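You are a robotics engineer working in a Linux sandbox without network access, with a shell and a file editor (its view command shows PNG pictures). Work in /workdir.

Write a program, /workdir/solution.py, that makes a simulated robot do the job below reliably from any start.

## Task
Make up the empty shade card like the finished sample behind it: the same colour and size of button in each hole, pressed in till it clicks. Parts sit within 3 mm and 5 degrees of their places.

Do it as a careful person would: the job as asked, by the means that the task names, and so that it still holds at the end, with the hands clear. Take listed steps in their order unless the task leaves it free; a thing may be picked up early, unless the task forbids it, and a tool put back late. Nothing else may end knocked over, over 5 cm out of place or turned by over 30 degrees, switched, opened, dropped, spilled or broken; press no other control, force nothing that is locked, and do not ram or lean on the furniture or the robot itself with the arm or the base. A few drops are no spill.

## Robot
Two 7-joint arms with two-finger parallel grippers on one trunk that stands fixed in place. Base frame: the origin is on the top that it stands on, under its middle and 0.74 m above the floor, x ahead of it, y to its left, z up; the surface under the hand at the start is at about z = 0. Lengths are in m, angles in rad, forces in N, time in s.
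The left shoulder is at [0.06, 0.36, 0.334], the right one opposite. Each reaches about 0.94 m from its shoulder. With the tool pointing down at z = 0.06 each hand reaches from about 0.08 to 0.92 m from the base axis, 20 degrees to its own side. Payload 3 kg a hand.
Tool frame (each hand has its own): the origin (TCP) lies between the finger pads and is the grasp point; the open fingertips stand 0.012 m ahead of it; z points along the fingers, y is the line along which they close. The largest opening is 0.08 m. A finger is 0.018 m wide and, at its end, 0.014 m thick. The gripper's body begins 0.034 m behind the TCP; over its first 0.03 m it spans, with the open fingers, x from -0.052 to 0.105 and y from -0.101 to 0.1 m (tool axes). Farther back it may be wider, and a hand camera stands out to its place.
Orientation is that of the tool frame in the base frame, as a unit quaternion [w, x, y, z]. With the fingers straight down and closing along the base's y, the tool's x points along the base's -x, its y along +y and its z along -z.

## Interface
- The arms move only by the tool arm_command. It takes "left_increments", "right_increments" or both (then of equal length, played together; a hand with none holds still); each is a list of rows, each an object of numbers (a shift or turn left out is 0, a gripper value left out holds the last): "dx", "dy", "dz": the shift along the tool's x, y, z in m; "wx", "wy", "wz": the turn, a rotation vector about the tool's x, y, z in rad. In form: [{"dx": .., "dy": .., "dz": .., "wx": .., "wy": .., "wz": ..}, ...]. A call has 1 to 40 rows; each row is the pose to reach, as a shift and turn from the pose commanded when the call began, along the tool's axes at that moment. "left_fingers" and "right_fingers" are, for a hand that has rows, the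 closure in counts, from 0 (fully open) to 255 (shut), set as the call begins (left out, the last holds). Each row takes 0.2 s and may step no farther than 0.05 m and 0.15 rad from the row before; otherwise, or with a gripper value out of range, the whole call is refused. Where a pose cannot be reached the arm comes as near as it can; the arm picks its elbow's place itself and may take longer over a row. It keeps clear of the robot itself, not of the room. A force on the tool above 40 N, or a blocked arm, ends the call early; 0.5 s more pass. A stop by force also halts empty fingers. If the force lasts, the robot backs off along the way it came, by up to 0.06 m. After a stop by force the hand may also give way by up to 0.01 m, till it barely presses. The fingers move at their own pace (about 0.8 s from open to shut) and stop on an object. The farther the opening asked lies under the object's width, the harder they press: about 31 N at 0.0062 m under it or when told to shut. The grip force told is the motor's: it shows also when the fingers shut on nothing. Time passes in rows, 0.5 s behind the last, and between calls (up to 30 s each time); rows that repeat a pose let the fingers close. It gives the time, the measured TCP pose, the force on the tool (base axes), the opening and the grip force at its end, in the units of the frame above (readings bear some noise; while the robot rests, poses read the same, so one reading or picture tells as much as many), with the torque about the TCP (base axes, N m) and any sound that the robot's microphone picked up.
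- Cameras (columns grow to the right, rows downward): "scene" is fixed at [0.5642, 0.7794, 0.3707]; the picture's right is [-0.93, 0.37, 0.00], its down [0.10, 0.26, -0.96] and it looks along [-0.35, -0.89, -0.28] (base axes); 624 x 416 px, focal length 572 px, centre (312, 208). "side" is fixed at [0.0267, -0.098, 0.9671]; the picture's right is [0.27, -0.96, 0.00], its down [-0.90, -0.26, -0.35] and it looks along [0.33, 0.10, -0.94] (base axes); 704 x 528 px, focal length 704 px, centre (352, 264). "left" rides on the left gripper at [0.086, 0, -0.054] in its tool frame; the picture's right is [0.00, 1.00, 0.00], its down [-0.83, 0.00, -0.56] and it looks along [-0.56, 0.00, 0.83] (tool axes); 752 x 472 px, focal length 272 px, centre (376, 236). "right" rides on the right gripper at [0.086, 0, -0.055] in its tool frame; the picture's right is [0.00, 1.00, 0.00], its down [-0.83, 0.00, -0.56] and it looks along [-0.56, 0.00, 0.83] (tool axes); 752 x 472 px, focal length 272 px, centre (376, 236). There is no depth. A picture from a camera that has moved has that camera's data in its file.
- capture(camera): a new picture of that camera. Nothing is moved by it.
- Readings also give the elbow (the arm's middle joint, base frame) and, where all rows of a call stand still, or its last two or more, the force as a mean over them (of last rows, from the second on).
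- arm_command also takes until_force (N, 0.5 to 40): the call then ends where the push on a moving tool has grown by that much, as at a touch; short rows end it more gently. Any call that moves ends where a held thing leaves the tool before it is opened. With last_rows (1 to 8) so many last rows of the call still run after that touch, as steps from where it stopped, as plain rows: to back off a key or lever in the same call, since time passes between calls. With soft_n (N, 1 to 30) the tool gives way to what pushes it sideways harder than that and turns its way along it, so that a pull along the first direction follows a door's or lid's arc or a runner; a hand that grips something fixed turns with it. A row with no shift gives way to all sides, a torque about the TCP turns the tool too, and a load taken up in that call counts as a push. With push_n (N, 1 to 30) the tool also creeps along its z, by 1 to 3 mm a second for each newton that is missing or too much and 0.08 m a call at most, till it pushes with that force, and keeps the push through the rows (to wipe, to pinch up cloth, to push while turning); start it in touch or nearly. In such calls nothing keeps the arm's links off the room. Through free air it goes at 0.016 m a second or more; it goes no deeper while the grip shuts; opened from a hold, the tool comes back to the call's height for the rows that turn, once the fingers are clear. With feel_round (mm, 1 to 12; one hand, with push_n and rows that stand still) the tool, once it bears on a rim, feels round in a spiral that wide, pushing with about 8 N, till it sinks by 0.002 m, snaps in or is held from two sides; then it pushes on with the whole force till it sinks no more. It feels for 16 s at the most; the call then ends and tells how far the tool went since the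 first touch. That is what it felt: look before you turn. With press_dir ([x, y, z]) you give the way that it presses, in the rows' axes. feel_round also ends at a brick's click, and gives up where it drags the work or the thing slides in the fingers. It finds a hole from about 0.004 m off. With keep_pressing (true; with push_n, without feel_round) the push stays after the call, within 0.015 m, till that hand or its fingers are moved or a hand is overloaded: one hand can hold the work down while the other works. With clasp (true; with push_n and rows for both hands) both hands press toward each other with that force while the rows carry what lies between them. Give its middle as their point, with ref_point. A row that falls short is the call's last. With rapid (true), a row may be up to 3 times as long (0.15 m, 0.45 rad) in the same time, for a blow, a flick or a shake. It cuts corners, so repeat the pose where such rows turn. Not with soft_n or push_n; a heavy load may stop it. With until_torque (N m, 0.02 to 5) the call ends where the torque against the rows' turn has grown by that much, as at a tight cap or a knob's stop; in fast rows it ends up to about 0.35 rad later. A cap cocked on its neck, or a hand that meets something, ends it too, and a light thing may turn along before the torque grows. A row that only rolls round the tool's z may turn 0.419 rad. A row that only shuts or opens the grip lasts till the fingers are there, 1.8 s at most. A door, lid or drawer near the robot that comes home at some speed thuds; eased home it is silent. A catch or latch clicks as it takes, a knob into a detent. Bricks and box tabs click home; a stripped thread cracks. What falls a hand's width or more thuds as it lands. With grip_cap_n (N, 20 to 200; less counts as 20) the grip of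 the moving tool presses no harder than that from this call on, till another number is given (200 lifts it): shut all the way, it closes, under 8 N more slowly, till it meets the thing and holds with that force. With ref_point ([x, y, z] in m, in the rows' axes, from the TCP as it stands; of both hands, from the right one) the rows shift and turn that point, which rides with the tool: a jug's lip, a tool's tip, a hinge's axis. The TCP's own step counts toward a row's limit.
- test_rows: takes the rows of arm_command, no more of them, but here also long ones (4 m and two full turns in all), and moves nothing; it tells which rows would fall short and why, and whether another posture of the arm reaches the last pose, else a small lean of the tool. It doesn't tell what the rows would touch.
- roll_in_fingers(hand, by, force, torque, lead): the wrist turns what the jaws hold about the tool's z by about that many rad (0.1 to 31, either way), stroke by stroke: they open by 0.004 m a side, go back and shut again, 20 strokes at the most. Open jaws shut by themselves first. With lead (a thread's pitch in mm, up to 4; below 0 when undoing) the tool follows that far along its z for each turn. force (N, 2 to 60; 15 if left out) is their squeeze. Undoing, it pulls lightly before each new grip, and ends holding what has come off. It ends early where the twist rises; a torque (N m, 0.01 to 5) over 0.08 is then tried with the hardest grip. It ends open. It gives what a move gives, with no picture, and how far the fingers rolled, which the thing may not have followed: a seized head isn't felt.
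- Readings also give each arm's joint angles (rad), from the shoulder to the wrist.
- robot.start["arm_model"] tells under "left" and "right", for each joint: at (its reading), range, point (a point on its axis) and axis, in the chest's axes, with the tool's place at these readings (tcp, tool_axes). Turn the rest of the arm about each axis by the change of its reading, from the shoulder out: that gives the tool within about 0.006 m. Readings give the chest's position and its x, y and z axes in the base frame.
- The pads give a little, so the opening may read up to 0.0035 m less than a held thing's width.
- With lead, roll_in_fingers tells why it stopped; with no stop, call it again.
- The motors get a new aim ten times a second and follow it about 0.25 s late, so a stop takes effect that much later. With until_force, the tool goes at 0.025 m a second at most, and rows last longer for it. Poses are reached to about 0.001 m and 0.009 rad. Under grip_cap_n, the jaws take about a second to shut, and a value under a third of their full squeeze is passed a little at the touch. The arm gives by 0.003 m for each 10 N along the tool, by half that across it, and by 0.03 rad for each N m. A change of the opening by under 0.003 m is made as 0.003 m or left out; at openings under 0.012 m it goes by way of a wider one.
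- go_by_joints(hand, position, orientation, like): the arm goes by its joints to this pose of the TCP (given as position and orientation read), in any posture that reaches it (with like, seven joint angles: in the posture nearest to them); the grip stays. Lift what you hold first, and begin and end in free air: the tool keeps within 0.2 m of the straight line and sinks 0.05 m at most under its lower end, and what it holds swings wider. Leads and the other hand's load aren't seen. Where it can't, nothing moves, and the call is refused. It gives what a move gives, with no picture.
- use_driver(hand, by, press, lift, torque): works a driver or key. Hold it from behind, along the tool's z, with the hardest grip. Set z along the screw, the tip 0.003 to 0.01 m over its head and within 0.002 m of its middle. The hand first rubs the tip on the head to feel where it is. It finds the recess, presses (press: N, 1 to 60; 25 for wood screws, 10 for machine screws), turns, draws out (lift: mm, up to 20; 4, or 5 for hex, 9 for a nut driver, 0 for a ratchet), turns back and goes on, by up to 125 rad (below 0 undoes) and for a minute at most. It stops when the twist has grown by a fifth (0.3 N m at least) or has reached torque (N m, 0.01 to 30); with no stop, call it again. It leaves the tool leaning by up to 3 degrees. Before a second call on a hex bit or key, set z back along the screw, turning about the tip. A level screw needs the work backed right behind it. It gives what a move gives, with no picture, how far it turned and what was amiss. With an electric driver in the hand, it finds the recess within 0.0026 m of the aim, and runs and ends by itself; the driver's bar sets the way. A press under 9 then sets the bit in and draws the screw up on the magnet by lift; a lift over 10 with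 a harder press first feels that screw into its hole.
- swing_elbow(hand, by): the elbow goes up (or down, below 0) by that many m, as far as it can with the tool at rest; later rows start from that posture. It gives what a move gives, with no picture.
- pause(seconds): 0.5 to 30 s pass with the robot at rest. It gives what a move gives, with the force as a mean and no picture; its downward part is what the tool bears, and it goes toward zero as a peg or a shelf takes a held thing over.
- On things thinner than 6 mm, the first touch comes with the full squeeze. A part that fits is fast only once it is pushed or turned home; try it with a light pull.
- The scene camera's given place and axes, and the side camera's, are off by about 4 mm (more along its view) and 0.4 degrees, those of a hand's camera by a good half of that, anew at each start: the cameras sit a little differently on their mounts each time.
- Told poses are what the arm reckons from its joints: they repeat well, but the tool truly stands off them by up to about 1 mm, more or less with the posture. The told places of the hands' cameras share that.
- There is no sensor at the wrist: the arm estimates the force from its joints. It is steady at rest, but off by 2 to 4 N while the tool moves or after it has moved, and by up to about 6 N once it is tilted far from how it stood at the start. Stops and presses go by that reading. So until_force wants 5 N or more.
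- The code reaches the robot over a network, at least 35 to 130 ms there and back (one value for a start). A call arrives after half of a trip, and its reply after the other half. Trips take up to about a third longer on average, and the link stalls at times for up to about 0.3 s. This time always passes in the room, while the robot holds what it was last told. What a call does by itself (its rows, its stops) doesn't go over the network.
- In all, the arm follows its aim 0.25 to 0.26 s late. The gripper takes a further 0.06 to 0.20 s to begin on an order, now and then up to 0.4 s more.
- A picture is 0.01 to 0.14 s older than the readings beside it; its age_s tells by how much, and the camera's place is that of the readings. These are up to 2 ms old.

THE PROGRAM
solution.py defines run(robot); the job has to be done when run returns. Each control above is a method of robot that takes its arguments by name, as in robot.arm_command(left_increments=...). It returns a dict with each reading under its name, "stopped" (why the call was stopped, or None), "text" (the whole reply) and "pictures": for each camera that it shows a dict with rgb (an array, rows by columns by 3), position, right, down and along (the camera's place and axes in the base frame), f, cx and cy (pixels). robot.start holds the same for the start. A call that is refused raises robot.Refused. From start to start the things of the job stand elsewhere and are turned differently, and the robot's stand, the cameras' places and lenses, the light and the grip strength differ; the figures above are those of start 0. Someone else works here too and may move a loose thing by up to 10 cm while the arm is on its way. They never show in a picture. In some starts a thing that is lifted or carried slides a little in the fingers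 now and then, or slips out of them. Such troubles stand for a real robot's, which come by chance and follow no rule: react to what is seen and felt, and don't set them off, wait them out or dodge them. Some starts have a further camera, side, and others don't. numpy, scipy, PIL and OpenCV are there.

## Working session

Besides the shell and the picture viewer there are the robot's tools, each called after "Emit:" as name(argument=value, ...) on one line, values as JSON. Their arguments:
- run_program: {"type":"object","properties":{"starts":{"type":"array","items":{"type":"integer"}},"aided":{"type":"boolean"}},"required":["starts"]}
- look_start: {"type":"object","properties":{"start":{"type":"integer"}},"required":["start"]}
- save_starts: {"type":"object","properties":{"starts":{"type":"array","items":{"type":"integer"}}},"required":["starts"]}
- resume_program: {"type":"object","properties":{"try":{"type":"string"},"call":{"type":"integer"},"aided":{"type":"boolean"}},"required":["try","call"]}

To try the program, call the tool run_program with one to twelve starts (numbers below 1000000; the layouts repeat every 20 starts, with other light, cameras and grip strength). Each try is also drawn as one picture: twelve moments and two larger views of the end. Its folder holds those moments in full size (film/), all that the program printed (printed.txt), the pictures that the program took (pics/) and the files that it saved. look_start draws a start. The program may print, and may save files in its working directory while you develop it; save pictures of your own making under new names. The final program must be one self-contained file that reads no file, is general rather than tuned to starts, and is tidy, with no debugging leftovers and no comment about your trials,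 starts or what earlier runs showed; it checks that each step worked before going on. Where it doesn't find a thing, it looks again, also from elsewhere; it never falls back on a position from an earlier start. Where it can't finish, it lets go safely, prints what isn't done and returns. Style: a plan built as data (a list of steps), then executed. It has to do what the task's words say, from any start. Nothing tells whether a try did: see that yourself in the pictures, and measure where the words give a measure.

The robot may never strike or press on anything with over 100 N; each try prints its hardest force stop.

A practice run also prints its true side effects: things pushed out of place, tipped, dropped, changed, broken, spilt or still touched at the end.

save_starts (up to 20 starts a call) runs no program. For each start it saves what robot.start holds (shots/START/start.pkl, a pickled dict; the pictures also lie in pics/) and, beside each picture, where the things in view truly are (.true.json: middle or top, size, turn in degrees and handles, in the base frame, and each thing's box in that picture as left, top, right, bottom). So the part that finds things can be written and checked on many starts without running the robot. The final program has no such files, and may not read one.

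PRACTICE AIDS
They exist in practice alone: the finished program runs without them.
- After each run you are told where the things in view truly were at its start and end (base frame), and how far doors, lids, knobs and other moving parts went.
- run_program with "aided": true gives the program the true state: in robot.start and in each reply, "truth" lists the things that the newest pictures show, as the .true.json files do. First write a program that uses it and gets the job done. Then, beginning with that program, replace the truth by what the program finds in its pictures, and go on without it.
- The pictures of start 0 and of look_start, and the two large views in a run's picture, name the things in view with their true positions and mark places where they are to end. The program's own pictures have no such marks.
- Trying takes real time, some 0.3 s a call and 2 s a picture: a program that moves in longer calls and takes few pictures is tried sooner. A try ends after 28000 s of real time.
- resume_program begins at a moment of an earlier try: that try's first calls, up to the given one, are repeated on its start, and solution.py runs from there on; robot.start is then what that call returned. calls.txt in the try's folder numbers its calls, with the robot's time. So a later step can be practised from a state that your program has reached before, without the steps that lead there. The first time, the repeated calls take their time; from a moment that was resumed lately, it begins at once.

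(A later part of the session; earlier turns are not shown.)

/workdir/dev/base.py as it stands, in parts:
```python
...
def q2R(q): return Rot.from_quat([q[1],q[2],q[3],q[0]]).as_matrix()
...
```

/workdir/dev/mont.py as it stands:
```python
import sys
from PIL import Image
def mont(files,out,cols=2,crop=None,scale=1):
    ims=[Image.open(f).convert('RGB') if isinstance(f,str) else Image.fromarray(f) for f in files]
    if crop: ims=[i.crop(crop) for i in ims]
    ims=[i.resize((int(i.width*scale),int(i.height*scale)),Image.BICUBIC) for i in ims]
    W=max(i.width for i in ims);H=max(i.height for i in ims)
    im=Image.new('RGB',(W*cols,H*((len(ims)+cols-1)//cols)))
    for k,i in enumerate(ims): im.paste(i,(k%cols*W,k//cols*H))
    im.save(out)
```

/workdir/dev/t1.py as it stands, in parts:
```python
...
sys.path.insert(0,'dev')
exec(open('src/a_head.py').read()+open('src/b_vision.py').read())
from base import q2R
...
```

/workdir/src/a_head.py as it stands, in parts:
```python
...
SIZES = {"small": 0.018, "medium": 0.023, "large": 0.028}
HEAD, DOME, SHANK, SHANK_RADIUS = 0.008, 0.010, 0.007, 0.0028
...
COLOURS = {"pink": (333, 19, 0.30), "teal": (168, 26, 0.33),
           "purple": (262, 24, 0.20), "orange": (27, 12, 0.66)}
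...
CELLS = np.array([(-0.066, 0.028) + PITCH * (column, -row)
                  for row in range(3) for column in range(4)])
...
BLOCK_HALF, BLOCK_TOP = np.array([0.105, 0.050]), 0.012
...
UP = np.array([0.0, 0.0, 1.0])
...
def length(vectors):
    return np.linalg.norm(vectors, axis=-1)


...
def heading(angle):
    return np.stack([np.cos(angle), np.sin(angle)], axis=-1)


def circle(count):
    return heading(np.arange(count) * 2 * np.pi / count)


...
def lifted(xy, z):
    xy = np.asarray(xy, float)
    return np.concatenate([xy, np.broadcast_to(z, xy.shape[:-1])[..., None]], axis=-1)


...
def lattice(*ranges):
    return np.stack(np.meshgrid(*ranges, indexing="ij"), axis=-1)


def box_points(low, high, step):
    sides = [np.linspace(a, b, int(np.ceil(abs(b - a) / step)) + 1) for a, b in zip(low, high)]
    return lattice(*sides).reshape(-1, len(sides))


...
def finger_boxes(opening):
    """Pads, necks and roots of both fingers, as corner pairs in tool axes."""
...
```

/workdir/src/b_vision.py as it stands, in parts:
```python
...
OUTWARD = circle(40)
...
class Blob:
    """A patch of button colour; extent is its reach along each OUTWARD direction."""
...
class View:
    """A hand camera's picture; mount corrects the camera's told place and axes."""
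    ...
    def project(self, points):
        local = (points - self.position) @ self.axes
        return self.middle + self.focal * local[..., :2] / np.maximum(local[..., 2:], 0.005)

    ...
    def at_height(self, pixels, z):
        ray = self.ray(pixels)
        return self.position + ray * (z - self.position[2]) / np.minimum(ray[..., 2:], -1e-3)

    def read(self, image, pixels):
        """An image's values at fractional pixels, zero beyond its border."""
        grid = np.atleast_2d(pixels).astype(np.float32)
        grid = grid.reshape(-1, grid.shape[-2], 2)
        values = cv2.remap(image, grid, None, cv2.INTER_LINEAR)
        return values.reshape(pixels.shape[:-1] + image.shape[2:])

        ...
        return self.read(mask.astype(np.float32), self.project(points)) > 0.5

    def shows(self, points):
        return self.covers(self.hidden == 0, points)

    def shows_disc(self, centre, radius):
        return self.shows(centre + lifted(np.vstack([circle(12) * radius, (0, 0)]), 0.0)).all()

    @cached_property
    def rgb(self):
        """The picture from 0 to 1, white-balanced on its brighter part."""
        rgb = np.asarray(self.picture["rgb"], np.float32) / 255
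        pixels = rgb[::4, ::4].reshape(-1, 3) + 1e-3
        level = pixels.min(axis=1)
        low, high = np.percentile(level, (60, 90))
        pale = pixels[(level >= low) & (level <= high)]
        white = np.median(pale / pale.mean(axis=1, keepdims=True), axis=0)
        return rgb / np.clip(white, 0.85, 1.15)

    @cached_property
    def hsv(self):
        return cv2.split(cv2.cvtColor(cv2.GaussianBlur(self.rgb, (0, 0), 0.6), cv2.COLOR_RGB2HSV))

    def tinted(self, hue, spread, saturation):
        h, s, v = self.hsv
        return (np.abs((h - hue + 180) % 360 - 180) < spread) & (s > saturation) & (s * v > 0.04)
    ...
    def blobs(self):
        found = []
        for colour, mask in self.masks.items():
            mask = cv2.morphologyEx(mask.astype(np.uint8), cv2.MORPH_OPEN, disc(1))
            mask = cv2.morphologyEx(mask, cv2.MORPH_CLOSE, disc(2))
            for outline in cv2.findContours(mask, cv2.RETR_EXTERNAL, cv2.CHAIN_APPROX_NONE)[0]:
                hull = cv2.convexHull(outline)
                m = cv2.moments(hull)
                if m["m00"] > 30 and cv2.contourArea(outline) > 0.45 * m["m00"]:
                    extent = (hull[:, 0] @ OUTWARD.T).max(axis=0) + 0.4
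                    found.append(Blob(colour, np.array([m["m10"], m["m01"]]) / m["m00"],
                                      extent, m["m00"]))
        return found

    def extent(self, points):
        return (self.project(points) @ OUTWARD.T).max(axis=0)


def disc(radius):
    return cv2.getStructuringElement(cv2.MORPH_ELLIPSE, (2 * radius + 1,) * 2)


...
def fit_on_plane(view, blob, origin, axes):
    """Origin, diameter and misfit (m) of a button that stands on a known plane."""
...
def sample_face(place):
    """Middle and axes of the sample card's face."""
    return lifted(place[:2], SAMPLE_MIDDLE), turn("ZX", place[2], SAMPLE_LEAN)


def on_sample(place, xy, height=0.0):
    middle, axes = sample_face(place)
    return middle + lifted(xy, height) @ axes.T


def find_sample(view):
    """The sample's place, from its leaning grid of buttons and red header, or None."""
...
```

View /workdir/dev/a.png

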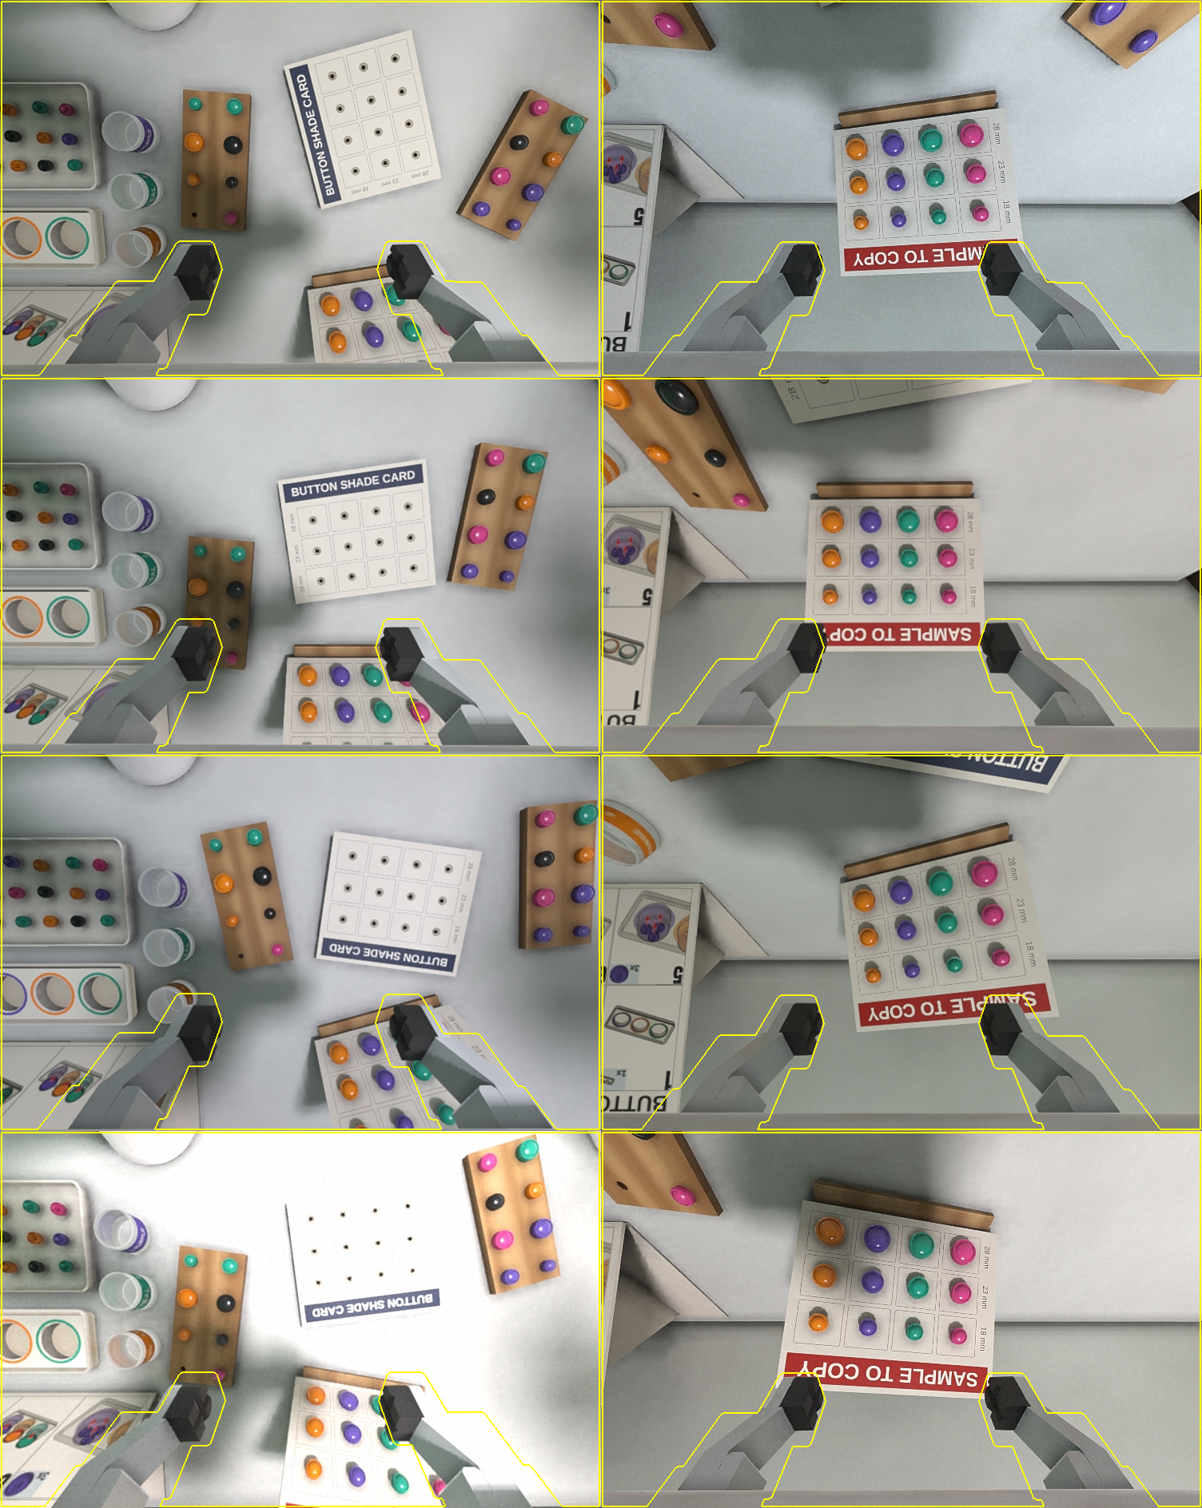

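```bash
cd /workdir; python3 - <<'E'
import re
s=open('src/b_vision.py').read()
s=s.replace('''                    extent = (hull[:, 0] @ OUTWARD.T).max(axis=0) + 0.4
                    found.append(Blob(colour, np.array([m["m10"], m["m01"]]) / m["m00"],
                                      extent, m["m00"]))
        return found
''','''                    centre = np.array([m["m10"], m["m01"]]) / m["m00"]
                    found.append(Blob(colour, centre, self.edge_extent(hull[:, 0]), m["m00"]))
        return found

    def edge_extent(self, hull):
        """Refine a hull's extent to where the colour is half way to its surroundings'."""
        reach = hull @ OUTWARD.T
        weights = np.exp(2 * (reach - reach.max(axis=0)))
        tips = weights.T @ hull / weights.sum(axis=0)[:, None]
        steps = np.arange(5.0, -4.0, -0.25)
        lines = tips[:, None] + steps[:, None] * OUTWARD[:, None]
        sideways = OUTWARD[:, None, ::-1] * (1, -1)
        colours = np.mean([self.read(self.rgb, lines + k * sideways) for k in (-1, 0, 1)], axis=0)
        ground = colours[:, steps > 3.4].mean(axis=1, keepdims=True) + 0.01
        ground /= length(ground)[..., None]
        unlike = length(colours - (colours * ground).sum(axis=2, keepdims=True) * ground)
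        half = np.median(unlike[:, steps < -0.5], axis=1, keepdims=True) / 2
        edge = steps[((unlike >= half) & (steps < 3.4)).argmax(axis=1)] + 0.125
        return (tips * OUTWARD).sum(axis=1) + edge
''')
open('src/b_vision.py','w').write(s)
E
cat > dev/t2.py <<'E'
import pickle,glob,time,sys
sys.path.insert(0,'dev')
exec(open('src/a_head.py').read()+open('src/b_vision.py').read())
from base import q2R
from mont import mont
ims=[]
import collections; D=collections.defaultdict(list)
for f in sorted(glob.glob('runs/007*/log.pkl')):
    for tag,n,r,rep in pickle.load(open(f,'rb')):
        p=np.array(rep[n+'_position']);R=q2R(rep[n+'_orientation'])
        v=View(r['pictures'][n],np.zeros(6),[p+box_points(*b,1)@R.T for b in finger_boxes(rep[n+'_width'])])
        if tag=='over': print(n,np.round((v.position-p)@R,4),np.round(v.axes[:,2]@R,3))
        if tag=='sample':
            s=find_sample(v)
            if s is not None:
              for c,xy in enumerate(CELLS):
                head = v.project(on_sample(s, xy, HEAD / 2)); b=min(v.blobs, key=lambda blob: length(blob.centre - head))
                o,d,m=fit_on_plane(v,b,on_sample(s,xy),sample_face(s)[1]); D['sample',b.colour].append((d-[.018,.023,.028][c//4],m))
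        else:
          for t in r['truth']:
            w=t['name'].split()
            if w[0] in SIZES and w[1] in COLOURS and v.shows_disc(np.array(t['centre']),0.02):
                px=v.project(np.array(t['centre'])); b=min([b for b in v.blobs if b.colour==w[1]], key=lambda blob: length(blob.centre - px))
                if length(b.centre-px)>15: print('missing',f,n,tag,w); continue
                o,d,m=fit_on_plane(v,b,lifted(t['centre'][:2],BLOCK_TOP),np.eye(3)); D['block',b.colour].append((d-SIZES[w[0]],m))
        if ('23' in f and n=='left' or '34' in f and n=='right') and tag in('sample','card'):
            im=v.picture['rgb'].copy(); ims.append(im); ims.append(cv2.applyColorMap((v.hsv[1]*255).astype('u1'),cv2.COLORMAP_JET)[...,::-1].copy())
for k,v in sorted(D.items()): v=np.array(v)*1e3; print(k,len(v),np.percentile(v[:,0],[0,5,50,95,100]).round(1),np.percentile(v[:,1],[50,95,100]).round(2))
mont(ims,'dev/a.png',scale=0.6,cols=4)
E
python3 dev/t2.py
```

```text
right [ 0.0847  0.0002 -0.0545] [-0.561  0.001  0.828]
left [ 0.0856 -0.0002 -0.0549] [-0.563 -0.     0.827]
right [ 0.0854  0.0006 -0.0548] [-0.56   0.001  0.828]
left [ 0.0853  0.0003 -0.0549] [-0.561 -0.001  0.828]
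right [ 0.0849  0.0009 -0.0555] [-0.561 -0.001  0.828]
left [ 0.0855 -0.0002 -0.055 ] [-0.564  0.001  0.826]
right [ 0.0851 -0.0009 -0.0549] [-0.562  0.002  0.827]
left [ 0.0858 -0.0002 -0.055 ] [-0.562  0.     0.827]
('block', 'orange') 54 [-6.8 -3.6 -1.7 -0.6 -0.5] [0.51 1.56 1.87]
('block', 'pink') 55 [-6.7 -2.7 -2.  -1.  -0.8] [0.4  0.6  0.92]
('block', 'purple') 64 [-4.6 -4.1 -2.9 -1.1 -0.9] [0.7  1.14 1.23]
('block', 'teal') 54 [-4.2 -3.7 -2.4 -1.3 -0.8] [0.46 0.86 1.01]
('sample', 'orange') 21 [-2.  -1.9 -1.6 -1.1 -1. ] [0.33 0.5  0.51]
('sample', 'pink') 21 [-2.  -1.9 -1.3 -1.1 -1. ] [0.32 0.38 0.45]
('sample', 'purple') 21 [-1.7 -1.6 -1.2 -0.6 -0.3] [0.19 0.3  0.33]
('sample', 'teal') 21 [-1.9 -1.9 -1.4 -1.2 -1.1] [0.19 0.33 0.47]
```

View /workdir/dev/a.png

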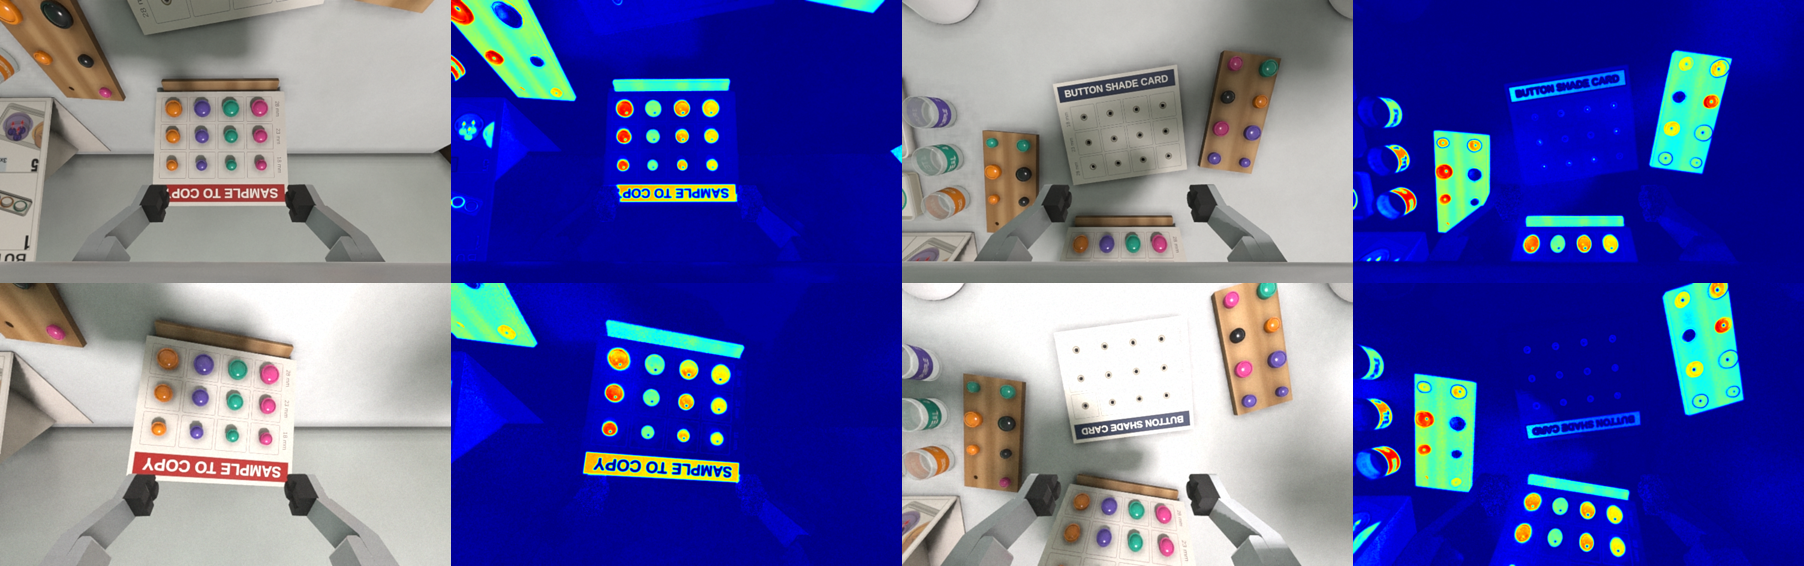

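```bash
cd /workdir; cat > dev/t3.py <<'E'
import pickle,glob,time,sys
sys.path.insert(0,'dev')
exec(open('src/a_head.py').read()+open('src/b_vision.py').read())
from mont import mont
def crop(v,b,extra=None):
    r=int(np.sqrt(b.area/3.14)*1.45)+4; c=np.round(b.centre).astype(int); S=250/(2*r+1)
    im=cv2.getRectSubPix(v.picture['rgb'],(2*r+1,2*r+1),(float(c[0]),float(c[1]))); im=cv2.resize(im,(250,250),interpolation=cv2.INTER_CUBIC)
    im=np.clip(im*(140/im.mean())**0.7,0,255).astype('u1')
    for ext,col in ((b.extent,(255,255,0)),(extra,(255,255,255))):
      if ext is None: continue
      for n,e in zip(OUTWARD,ext):
        p=b.centre+n*(e-b.centre@n); t=n[::-1]*[1,-1]*0.08*r
        a,bb=[tuple(np.round(((q-c+r+.5)*S-.5)).astype(int)) for q in(p-t,p+t)]; cv2.line(im,a,bb,col,1)
    return im
if __name__=='__main__':
  ims=[]
  for f in sorted(glob.glob('runs/007*/log.pkl'))[:2]:
    for tag,n,r,rep in pickle.load(open(f,'rb')):
        if tag=='over' and n=='left':
            v=View(r['pictures'][n],np.zeros(6)); ims+=[crop(v,b) for b in v.blobs if 330<b.centre[0]<520 and b.centre[1]<300][:7]
  m=np.array([-.57,.16,2.85,4.35,1.64,4.81])*1e-3
  for tg,px in(('btn',(376,270)),('hover',(376,330))):
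   for tag,n,r in pickle.load(open('runs/003_start0/log.pkl','rb')):
    if tag==tg:
        v=View(r['pictures'][n],m); b=min(v.blobs,key=lambda b:length(b.centre-px))
        z=BLOCK_TOP if tg=='btn' else 0.055-0.0143
        o,d,mf=fit_on_plane(v,b,lifted(v.at_height(b.centre,z+.004)[:2],z),np.eye(3)); print(tag,np.round(o*1e3,1),round(d*1e3,1),round(mf*1e3,2))
        ims.append(crop(v,b))
   ims.append(0*ims[0])
  mont(ims,'dev/a.png',cols=7)
E
python3 dev/t3.py
```

```text
btn [305.6 259.3  12. ] 26.7 0.19
btn [385.3 161.4  12. ] 26.9 0.14
btn [408.6 214.6  12. ] 26.9 0.28
btn [459.7 192.4  12. ] 16.8 0.34
btn [282.7 205.7  12. ] 22.1 0.17
btn [354.4 237.   12. ] 19.5 0.76
hover [230.2 -16.   40.7] 24.5 1.06
hover [236.3  31.   40.7] 27.3 0.56
hover [230.4 -64.4  40.7] 24.0 0.84
hover [322.6 -71.6  40.7] 15.2 0.46
hover [281.1  27.6  40.7] 21.2 0.5
hover [ 269.9 -117.7   40.7] 14.3 1.01
```

View /workdir/dev/a.png

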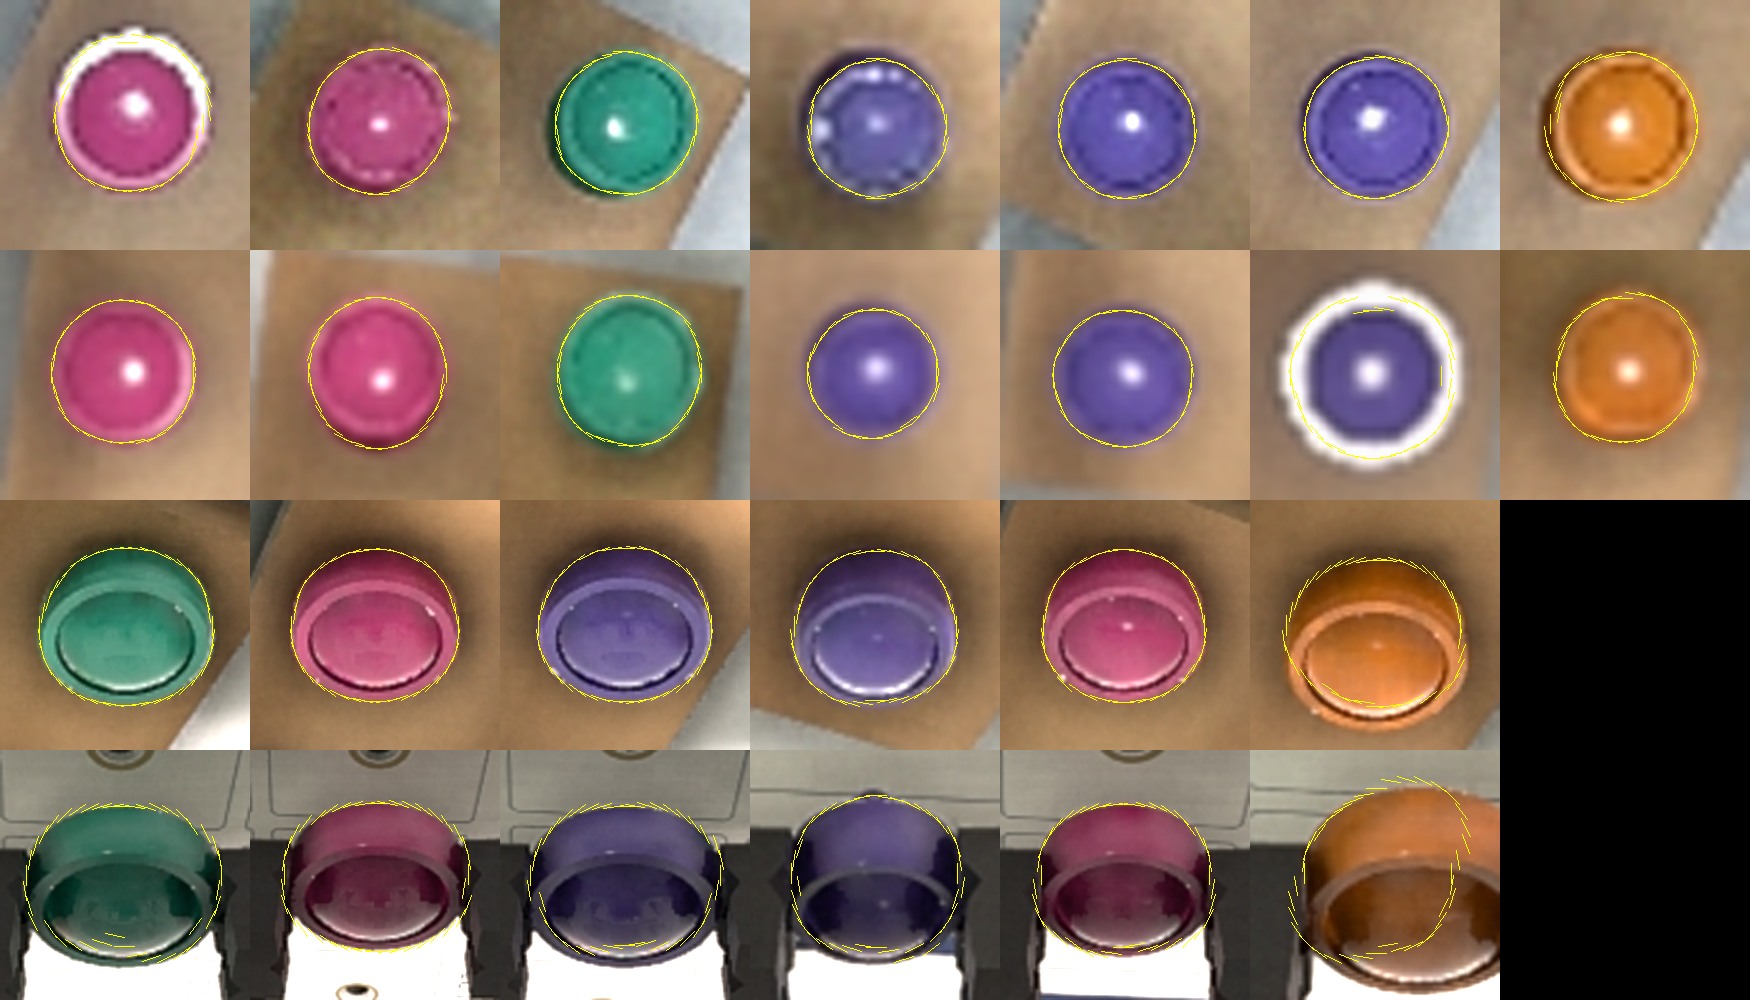

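```bash
cd /workdir; python3 - <<'E'
s=open('src/b_vision.py').read()
s=s.replace('''    def extent(self, points):''','''    @cached_property
    def edges(self):
        """Edge directions as doubled-angle vectors, long where an edge stands out."""
        level = cv2.GaussianBlur(np.log(self.rgb + 0.05), (0, 0), 0.6)
        du, dv = (cv2.Scharr(level, -1, *order, scale=1 / 32) for order in ((1, 0), (0, 1)))
        vectors = np.dstack([(du ** 2 - dv ** 2).mean(axis=2), (2 * du * dv).mean(axis=2)])
        nearby = cv2.dilate(length(vectors), disc(2))
        return vectors / (nearby + 0.02 ** 2)[..., None]

    def extent(self, points):''')
open('src/b_vision.py','w').write(s)
E
cat > dev/t4.py <<'E'
import pickle,glob,time,sys
sys.path.insert(0,'dev')
exec(open('src/a_head.py').read()+open('src/b_vision.py').read())
from scipy.optimize import minimize
from mont import mont
def sc(v,o,r,z,near=False):
    C=circle(90); P=o+lifted(C*r,z); px=v.project(P); t=np.roll(px,-1,0)-np.roll(px,1,0); a=2*np.arctan2(t[:,0],-t[:,1])
    s=(v.read(v.edges,px)*heading(a)).sum(1)
    d=(v.position-o)[:2]; f=C@d/length(d)
    return s[f>0.3].mean() if near else s.mean()
m=np.array([-.57,.16,2.85,4.35,1.64,4.81])*1e-3
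ds=[.028,.028,.028,.018,.023,.023]; O=[(305.6,259.3),(385.3,161.4),(408.6,214.6),(459.7,192.4),(282.7,205.7),(357,237)]
ims=[]
for (tag,n,r),d,o in zip([x for x in pickle.load(open('runs/003_start0/log.pkl','rb')) if x[0]=='btn'],ds,O):
    v=View(r['pictures'][n],m); o=np.r_[o,12]*1e-3
    best=max((sc(v,o+[dx,dy,0],rr,0.008),dx,dy,rr) for dx in np.arange(-.0016,.0017,.0002) for dy in np.arange(-.001,.0011,.0002) for rr in d/2+np.arange(-.001,.0003,.0001))
    o=o+[best[1],best[2],0]
    inner=sorted([(round(sc(v,o,rr,z),2),round(rr*1e3,1),round(z*1e3,1)) for rr in d/2+np.arange(-.004,-.0012,.0001) for z in np.arange(.0065,.0095,.0002)])[::-1][:2]
    bot=sorted([(round(sc(v,o,rr,z,True),2),round(rr*1e3,1),round(z*1e3,1)) for rr in d/2+np.arange(-.002,.0005,.0001) for z in np.arange(-.002,.003,.0001)])[::-1][:2]
    print(d,np.round(o*1e3,1),round(best[0],2),round(best[3]*1e3,1),np.array(inner).tolist(),np.array(bot).tolist())
E
python3 dev/t4.py
```

```text
0.028 [305.6 259.1  12. ] 0.59 13.4 [[0.59, 11.2, 7.9], [0.57, 11.3, 7.9]] [[0.72, 14.3, 1.4], [0.72, 14.3, 1.3]]
0.028 [385.5 161.4  12. ] 0.66 13.4 [[0.58, 11.2, 7.9], [0.57, 11.1, 7.9]] [[0.74, 14.4, 1.4], [0.74, 14.4, 1.3]]
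0.028 [407.6 214.6  12. ] 0.59 14.2 [[0.58, 11.1, 9.1], [0.58, 11.1, 8.9]] [[0.73, 14.1, 2.3], [0.73, 14.1, 2.2]]
0.018 [458.7 192.4  12. ] 0.53 9.2 [[0.49, 6.6, 8.9], [0.48, 6.7, 8.9]] [[0.75, 8.7, 1.6], [0.75, 8.6, 1.5]]
0.023 [282.9 205.7  12. ] 0.53 11.0 [[0.54, 9.3, 7.9], [0.54, 8.7, 6.9]] [[0.77, 11.7, 0.9], [0.77, 11.7, 0.8]]
0.023 [357. 237.  12.] 0.55 10.9 [[0.58, 8.7, 7.1], [0.56, 8.8, 7.1]] [[0.76, 10.6, -0.6], [0.76, 10.6, -0.7]]
```

```bash
cd /workdir; cat > dev/t5.py <<'E'
exec(open('dev/t4.py').read().split('ims=[]')[0])
ims=[]
L=pickle.load(open('runs/003_start0/log.pkl','rb'))
def model(d): return [(d/2-.0006,.008,False),(0.4*d,.008,False),(d/2,.0008,True)]
for tg,z0 in(('btn',.012),('hover',None),('done',.014)):
  for i,((tag,n,r),d) in enumerate(zip([x for x in L if x[0]==tg],ds)):
    v=View(r['pictures'][n],m)
    z=z0
    if z is None: g=View([x for x in L if x[0]=='grip'][i][2]['pictures'][n],m); z=0.012+v.position[2]-g.position[2]
    o=lifted(v.position[:2]+[0.0838,0.0003],z)
    f=lambda o:sum(sc(v,o,*q) for q in model(d))/3
    best=max((f(o+[dx,dy,0]),dx,dy) for dx in np.arange(-.003,.0031,.0002) for dy in np.arange(-.002,.0021,.0002))
    o=o+[best[1],best[2],0]
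    ray=(o-v.position)/(o-v.position)[2]
    dz=max((f(o+ray*t+[dx,0,0]),t) for t in np.arange(-.003,.0031,.0002) for dx in np.arange(-.0006,.0007,.0001))
    print(tg,d,np.round(np.array(best)*[1,1e3,1e3],2),np.round(np.array(dz)*[1,1e3],2))
    if i in(0,3,5) and tg!='done':
        c=np.round(v.project(o+UP*.004)).astype(int); R=int(d*1100+12); S=560/(2*R+1)
        im=cv2.resize(v.picture['rgb'][c[1]-R:c[1]+R+1,c[0]-R:c[0]+R+1],(560,560),interpolation=cv2.INTER_CUBIC); im=(255*(im/255)**.6).astype('u1')
        for rr,zz,_ in model(d):
            for p in v.project(o+lifted(circle(40)*rr,zz)): cv2.circle(im,tuple(np.round((p-c+R+.5)*S-.5).astype(int)),1,(255,255,0),-1)
        ims.append(im)
mont(ims,'dev/a.png',cols=3)
E
python3 dev/t5.py
```

```text
btn 0.028 [0.63 1.   0.2 ] [0.63 0.  ]
btn 0.028 [ 0.64  0.6  -0.4 ] [0.65 0.2 ]
btn 0.028 [ 0.62  0.2  -1.2 ] [0.62 0.4 ]
btn 0.018 [ 0.49 -0.2   0.2 ] [0.5 1.4]
btn 0.023 [ 0.59  0.6  -0.2 ] [0.6 0.6]
btn 0.023 [ 0.58 -0.2  -1.  ] [ 0.58 -0.2 ]
hover 0.028 [0.45 0.8  0.  ] [ 0.53 -1.4 ]
hover 0.028 [0.46 0.8  0.  ] [ 0.56 -1.2 ]
hover 0.028 [0.48 1.2  0.  ] [ 0.56 -1.2 ]
hover 0.018 [0.39 0.2  0.  ] [ 0.42 -1.6 ]
hover 0.023 [ 0.47 -0.2   0.  ] [ 0.55 -1.4 ]
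hover 0.023 [ 0.42 -0.4   0.2 ] [ 0.55 -2.  ]
done 0.028 [ 0.52  0.   -0.4 ] [ 0.52 -0.4 ]
done 0.028 [0.54 0.6  1.2 ] [ 0.55 -0.2 ]
done 0.028 [ 0.36 -3.    1.8 ] [0.38 3.  ]
done 0.018 [ 0.42 -1.8  -0.2 ] [0.46 2.4 ]
done 0.023 [ 0.44 -0.8  -0.6 ] [ 0.46 -3.  ]
done 0.023 [ 0.45 -1.8  -0.6 ] [0.49 2.4 ]
```

View /workdir/dev/a.png

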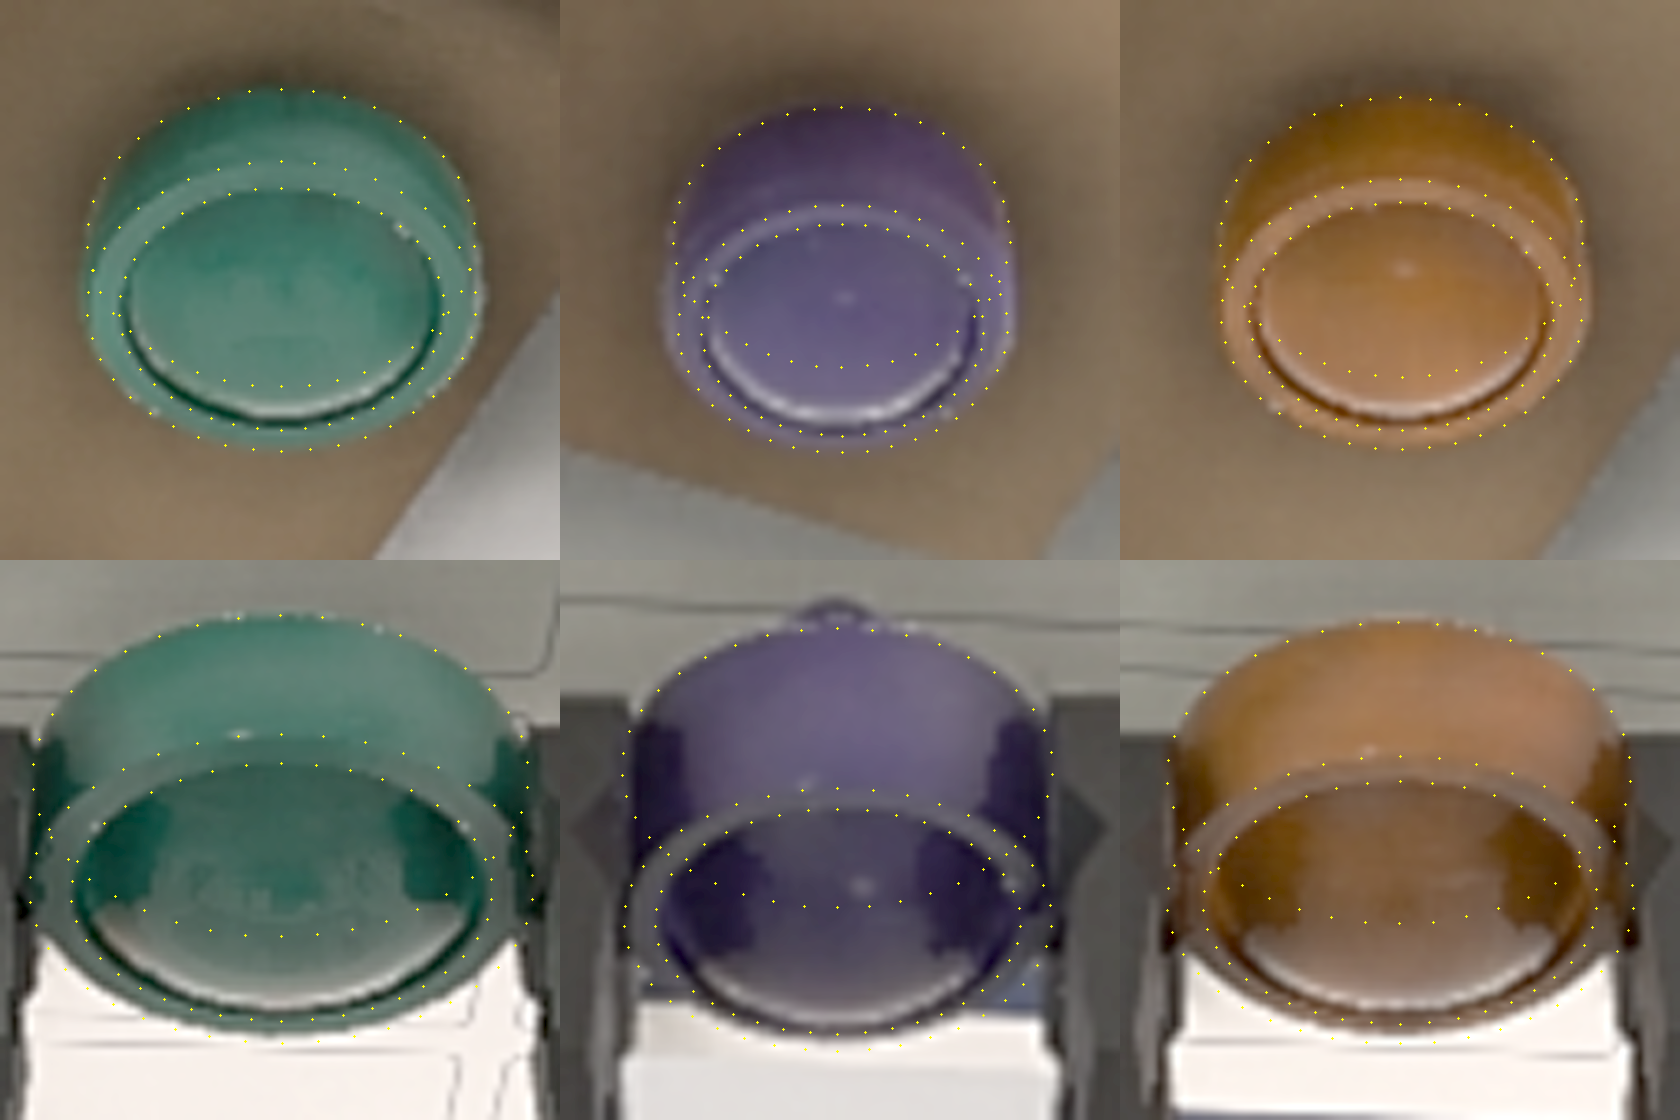

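```bash
cd /workdir; cat > dev/t6.py <<'E'
exec(open('dev/t4.py').read().split('ims=[]')[0])
L=pickle.load(open('runs/003_start0/log.pkl','rb'))
data=[]
for tg,z0 in(('btn',.012),('hover',None),('grip',.012)):
  for i,((tag,n,r),d) in enumerate(zip([x for x in L if x[0]==tg],ds)):
    v=View(r['pictures'][n],m); z=z0
    if z is None: g=View([x for x in L if x[0]=='grip'][i][2]['pictures'][n],m); z=0.012+v.position[2]-g.position[2]
    data.append((tg,v,lifted(v.position[:2]+[0.0841,0.0003],z),d))
def marks(v,o,d,q):
    ch,zt,zs,zb,ri,rin0=q; r=d/2
    hull=v.project(o+np.vstack([lifted(circle(96)*a,b) for a,b in((r-ch,zt),(r,zs),(r,zb),(r-zb,0))]))
    px=[hull[(hull@OUTWARD.T).argmax(0)]]; nn=[OUTWARD]
    for rr,part in((r-ch,1),(r*ri+rin0,0)):
        p=v.project(o+lifted(circle(40)*rr,zt)); t=np.roll(p,-1,0)-np.roll(p,1,0); k=circle(40)[:,0]<0.3 if part else slice(None)
        px.append(p[k]); nn.append((t[:,::-1]*[1,-1])[k])
    nn=np.vstack(nn); return np.vstack(px),heading(2*np.arctan2(nn[:,1],nn[:,0]))
SH=lattice(np.arange(-3,3.1,.33),np.arange(-4,4.1,.33)).reshape(-1,2)
def best(v,o,d,q):
    px,nn=marks(v,o,d,q); return (v.read(v.edges,px[None]+SH[:,None])*nn).sum(2).mean(1).max()
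q=np.array([.0009,.008,.007,.001,.8,0]); st=[.0001,.0002,.0002,.0002,.01,.0001]
for it in range(3):
    for k in (0,2,3,4,5,1):
        c=[q+np.eye(6)[k]*st[k]*j for j in range(-4,5)]; s=[np.mean([best(v,o,d,x) for _,v,o,d in data]) for x in c]; q=c[int(np.argmax(s))]
    print(q,max(s))
for tg,v,o,d in data:
    ray=(o-v.position)/(o-v.position)[2]; ts=np.arange(-.004,.0041,.0002); s=[best(v,o+ray*t,d,q) for t in ts]; print(tg,d,round(max(s),2),round(ts[np.argmax(s)]*1e3,1),end=' | ')
E
python3 dev/t6.py
```

```text
[0.0008 0.008  0.0068 0.0008 0.79   0.    ] 0.4664644748427216
[0.0008 0.008  0.0068 0.001  0.79   0.    ] 0.4674566289578175
[0.0008 0.008  0.0068 0.001  0.79   0.    ] 0.4674566289578175
btn 0.028 0.61 0.4 | btn 0.028 0.65 1.2 | btn 0.028 0.62 1.2 | btn 0.018 0.47 2.4 | btn 0.023 0.59 1.8 | btn 0.023 0.55 1.4 | hover 0.028 0.46 -1.2 | hover 0.028 0.5 -1.0 | hover 0.028 0.51 -1.0 | hover 0.018 0.4 -0.6 | hover 0.023 0.46 -0.8 | hover 0.023 0.46 -1.2 | grip 0.028 0.44 0.2 | grip 0.028 0.45 0.0 | grip 0.028 0.46 0.0 | grip 0.018 0.38 -0.4 | grip 0.023 0.38 0.8 | grip 0.023 0.39 -1.0 | 
```

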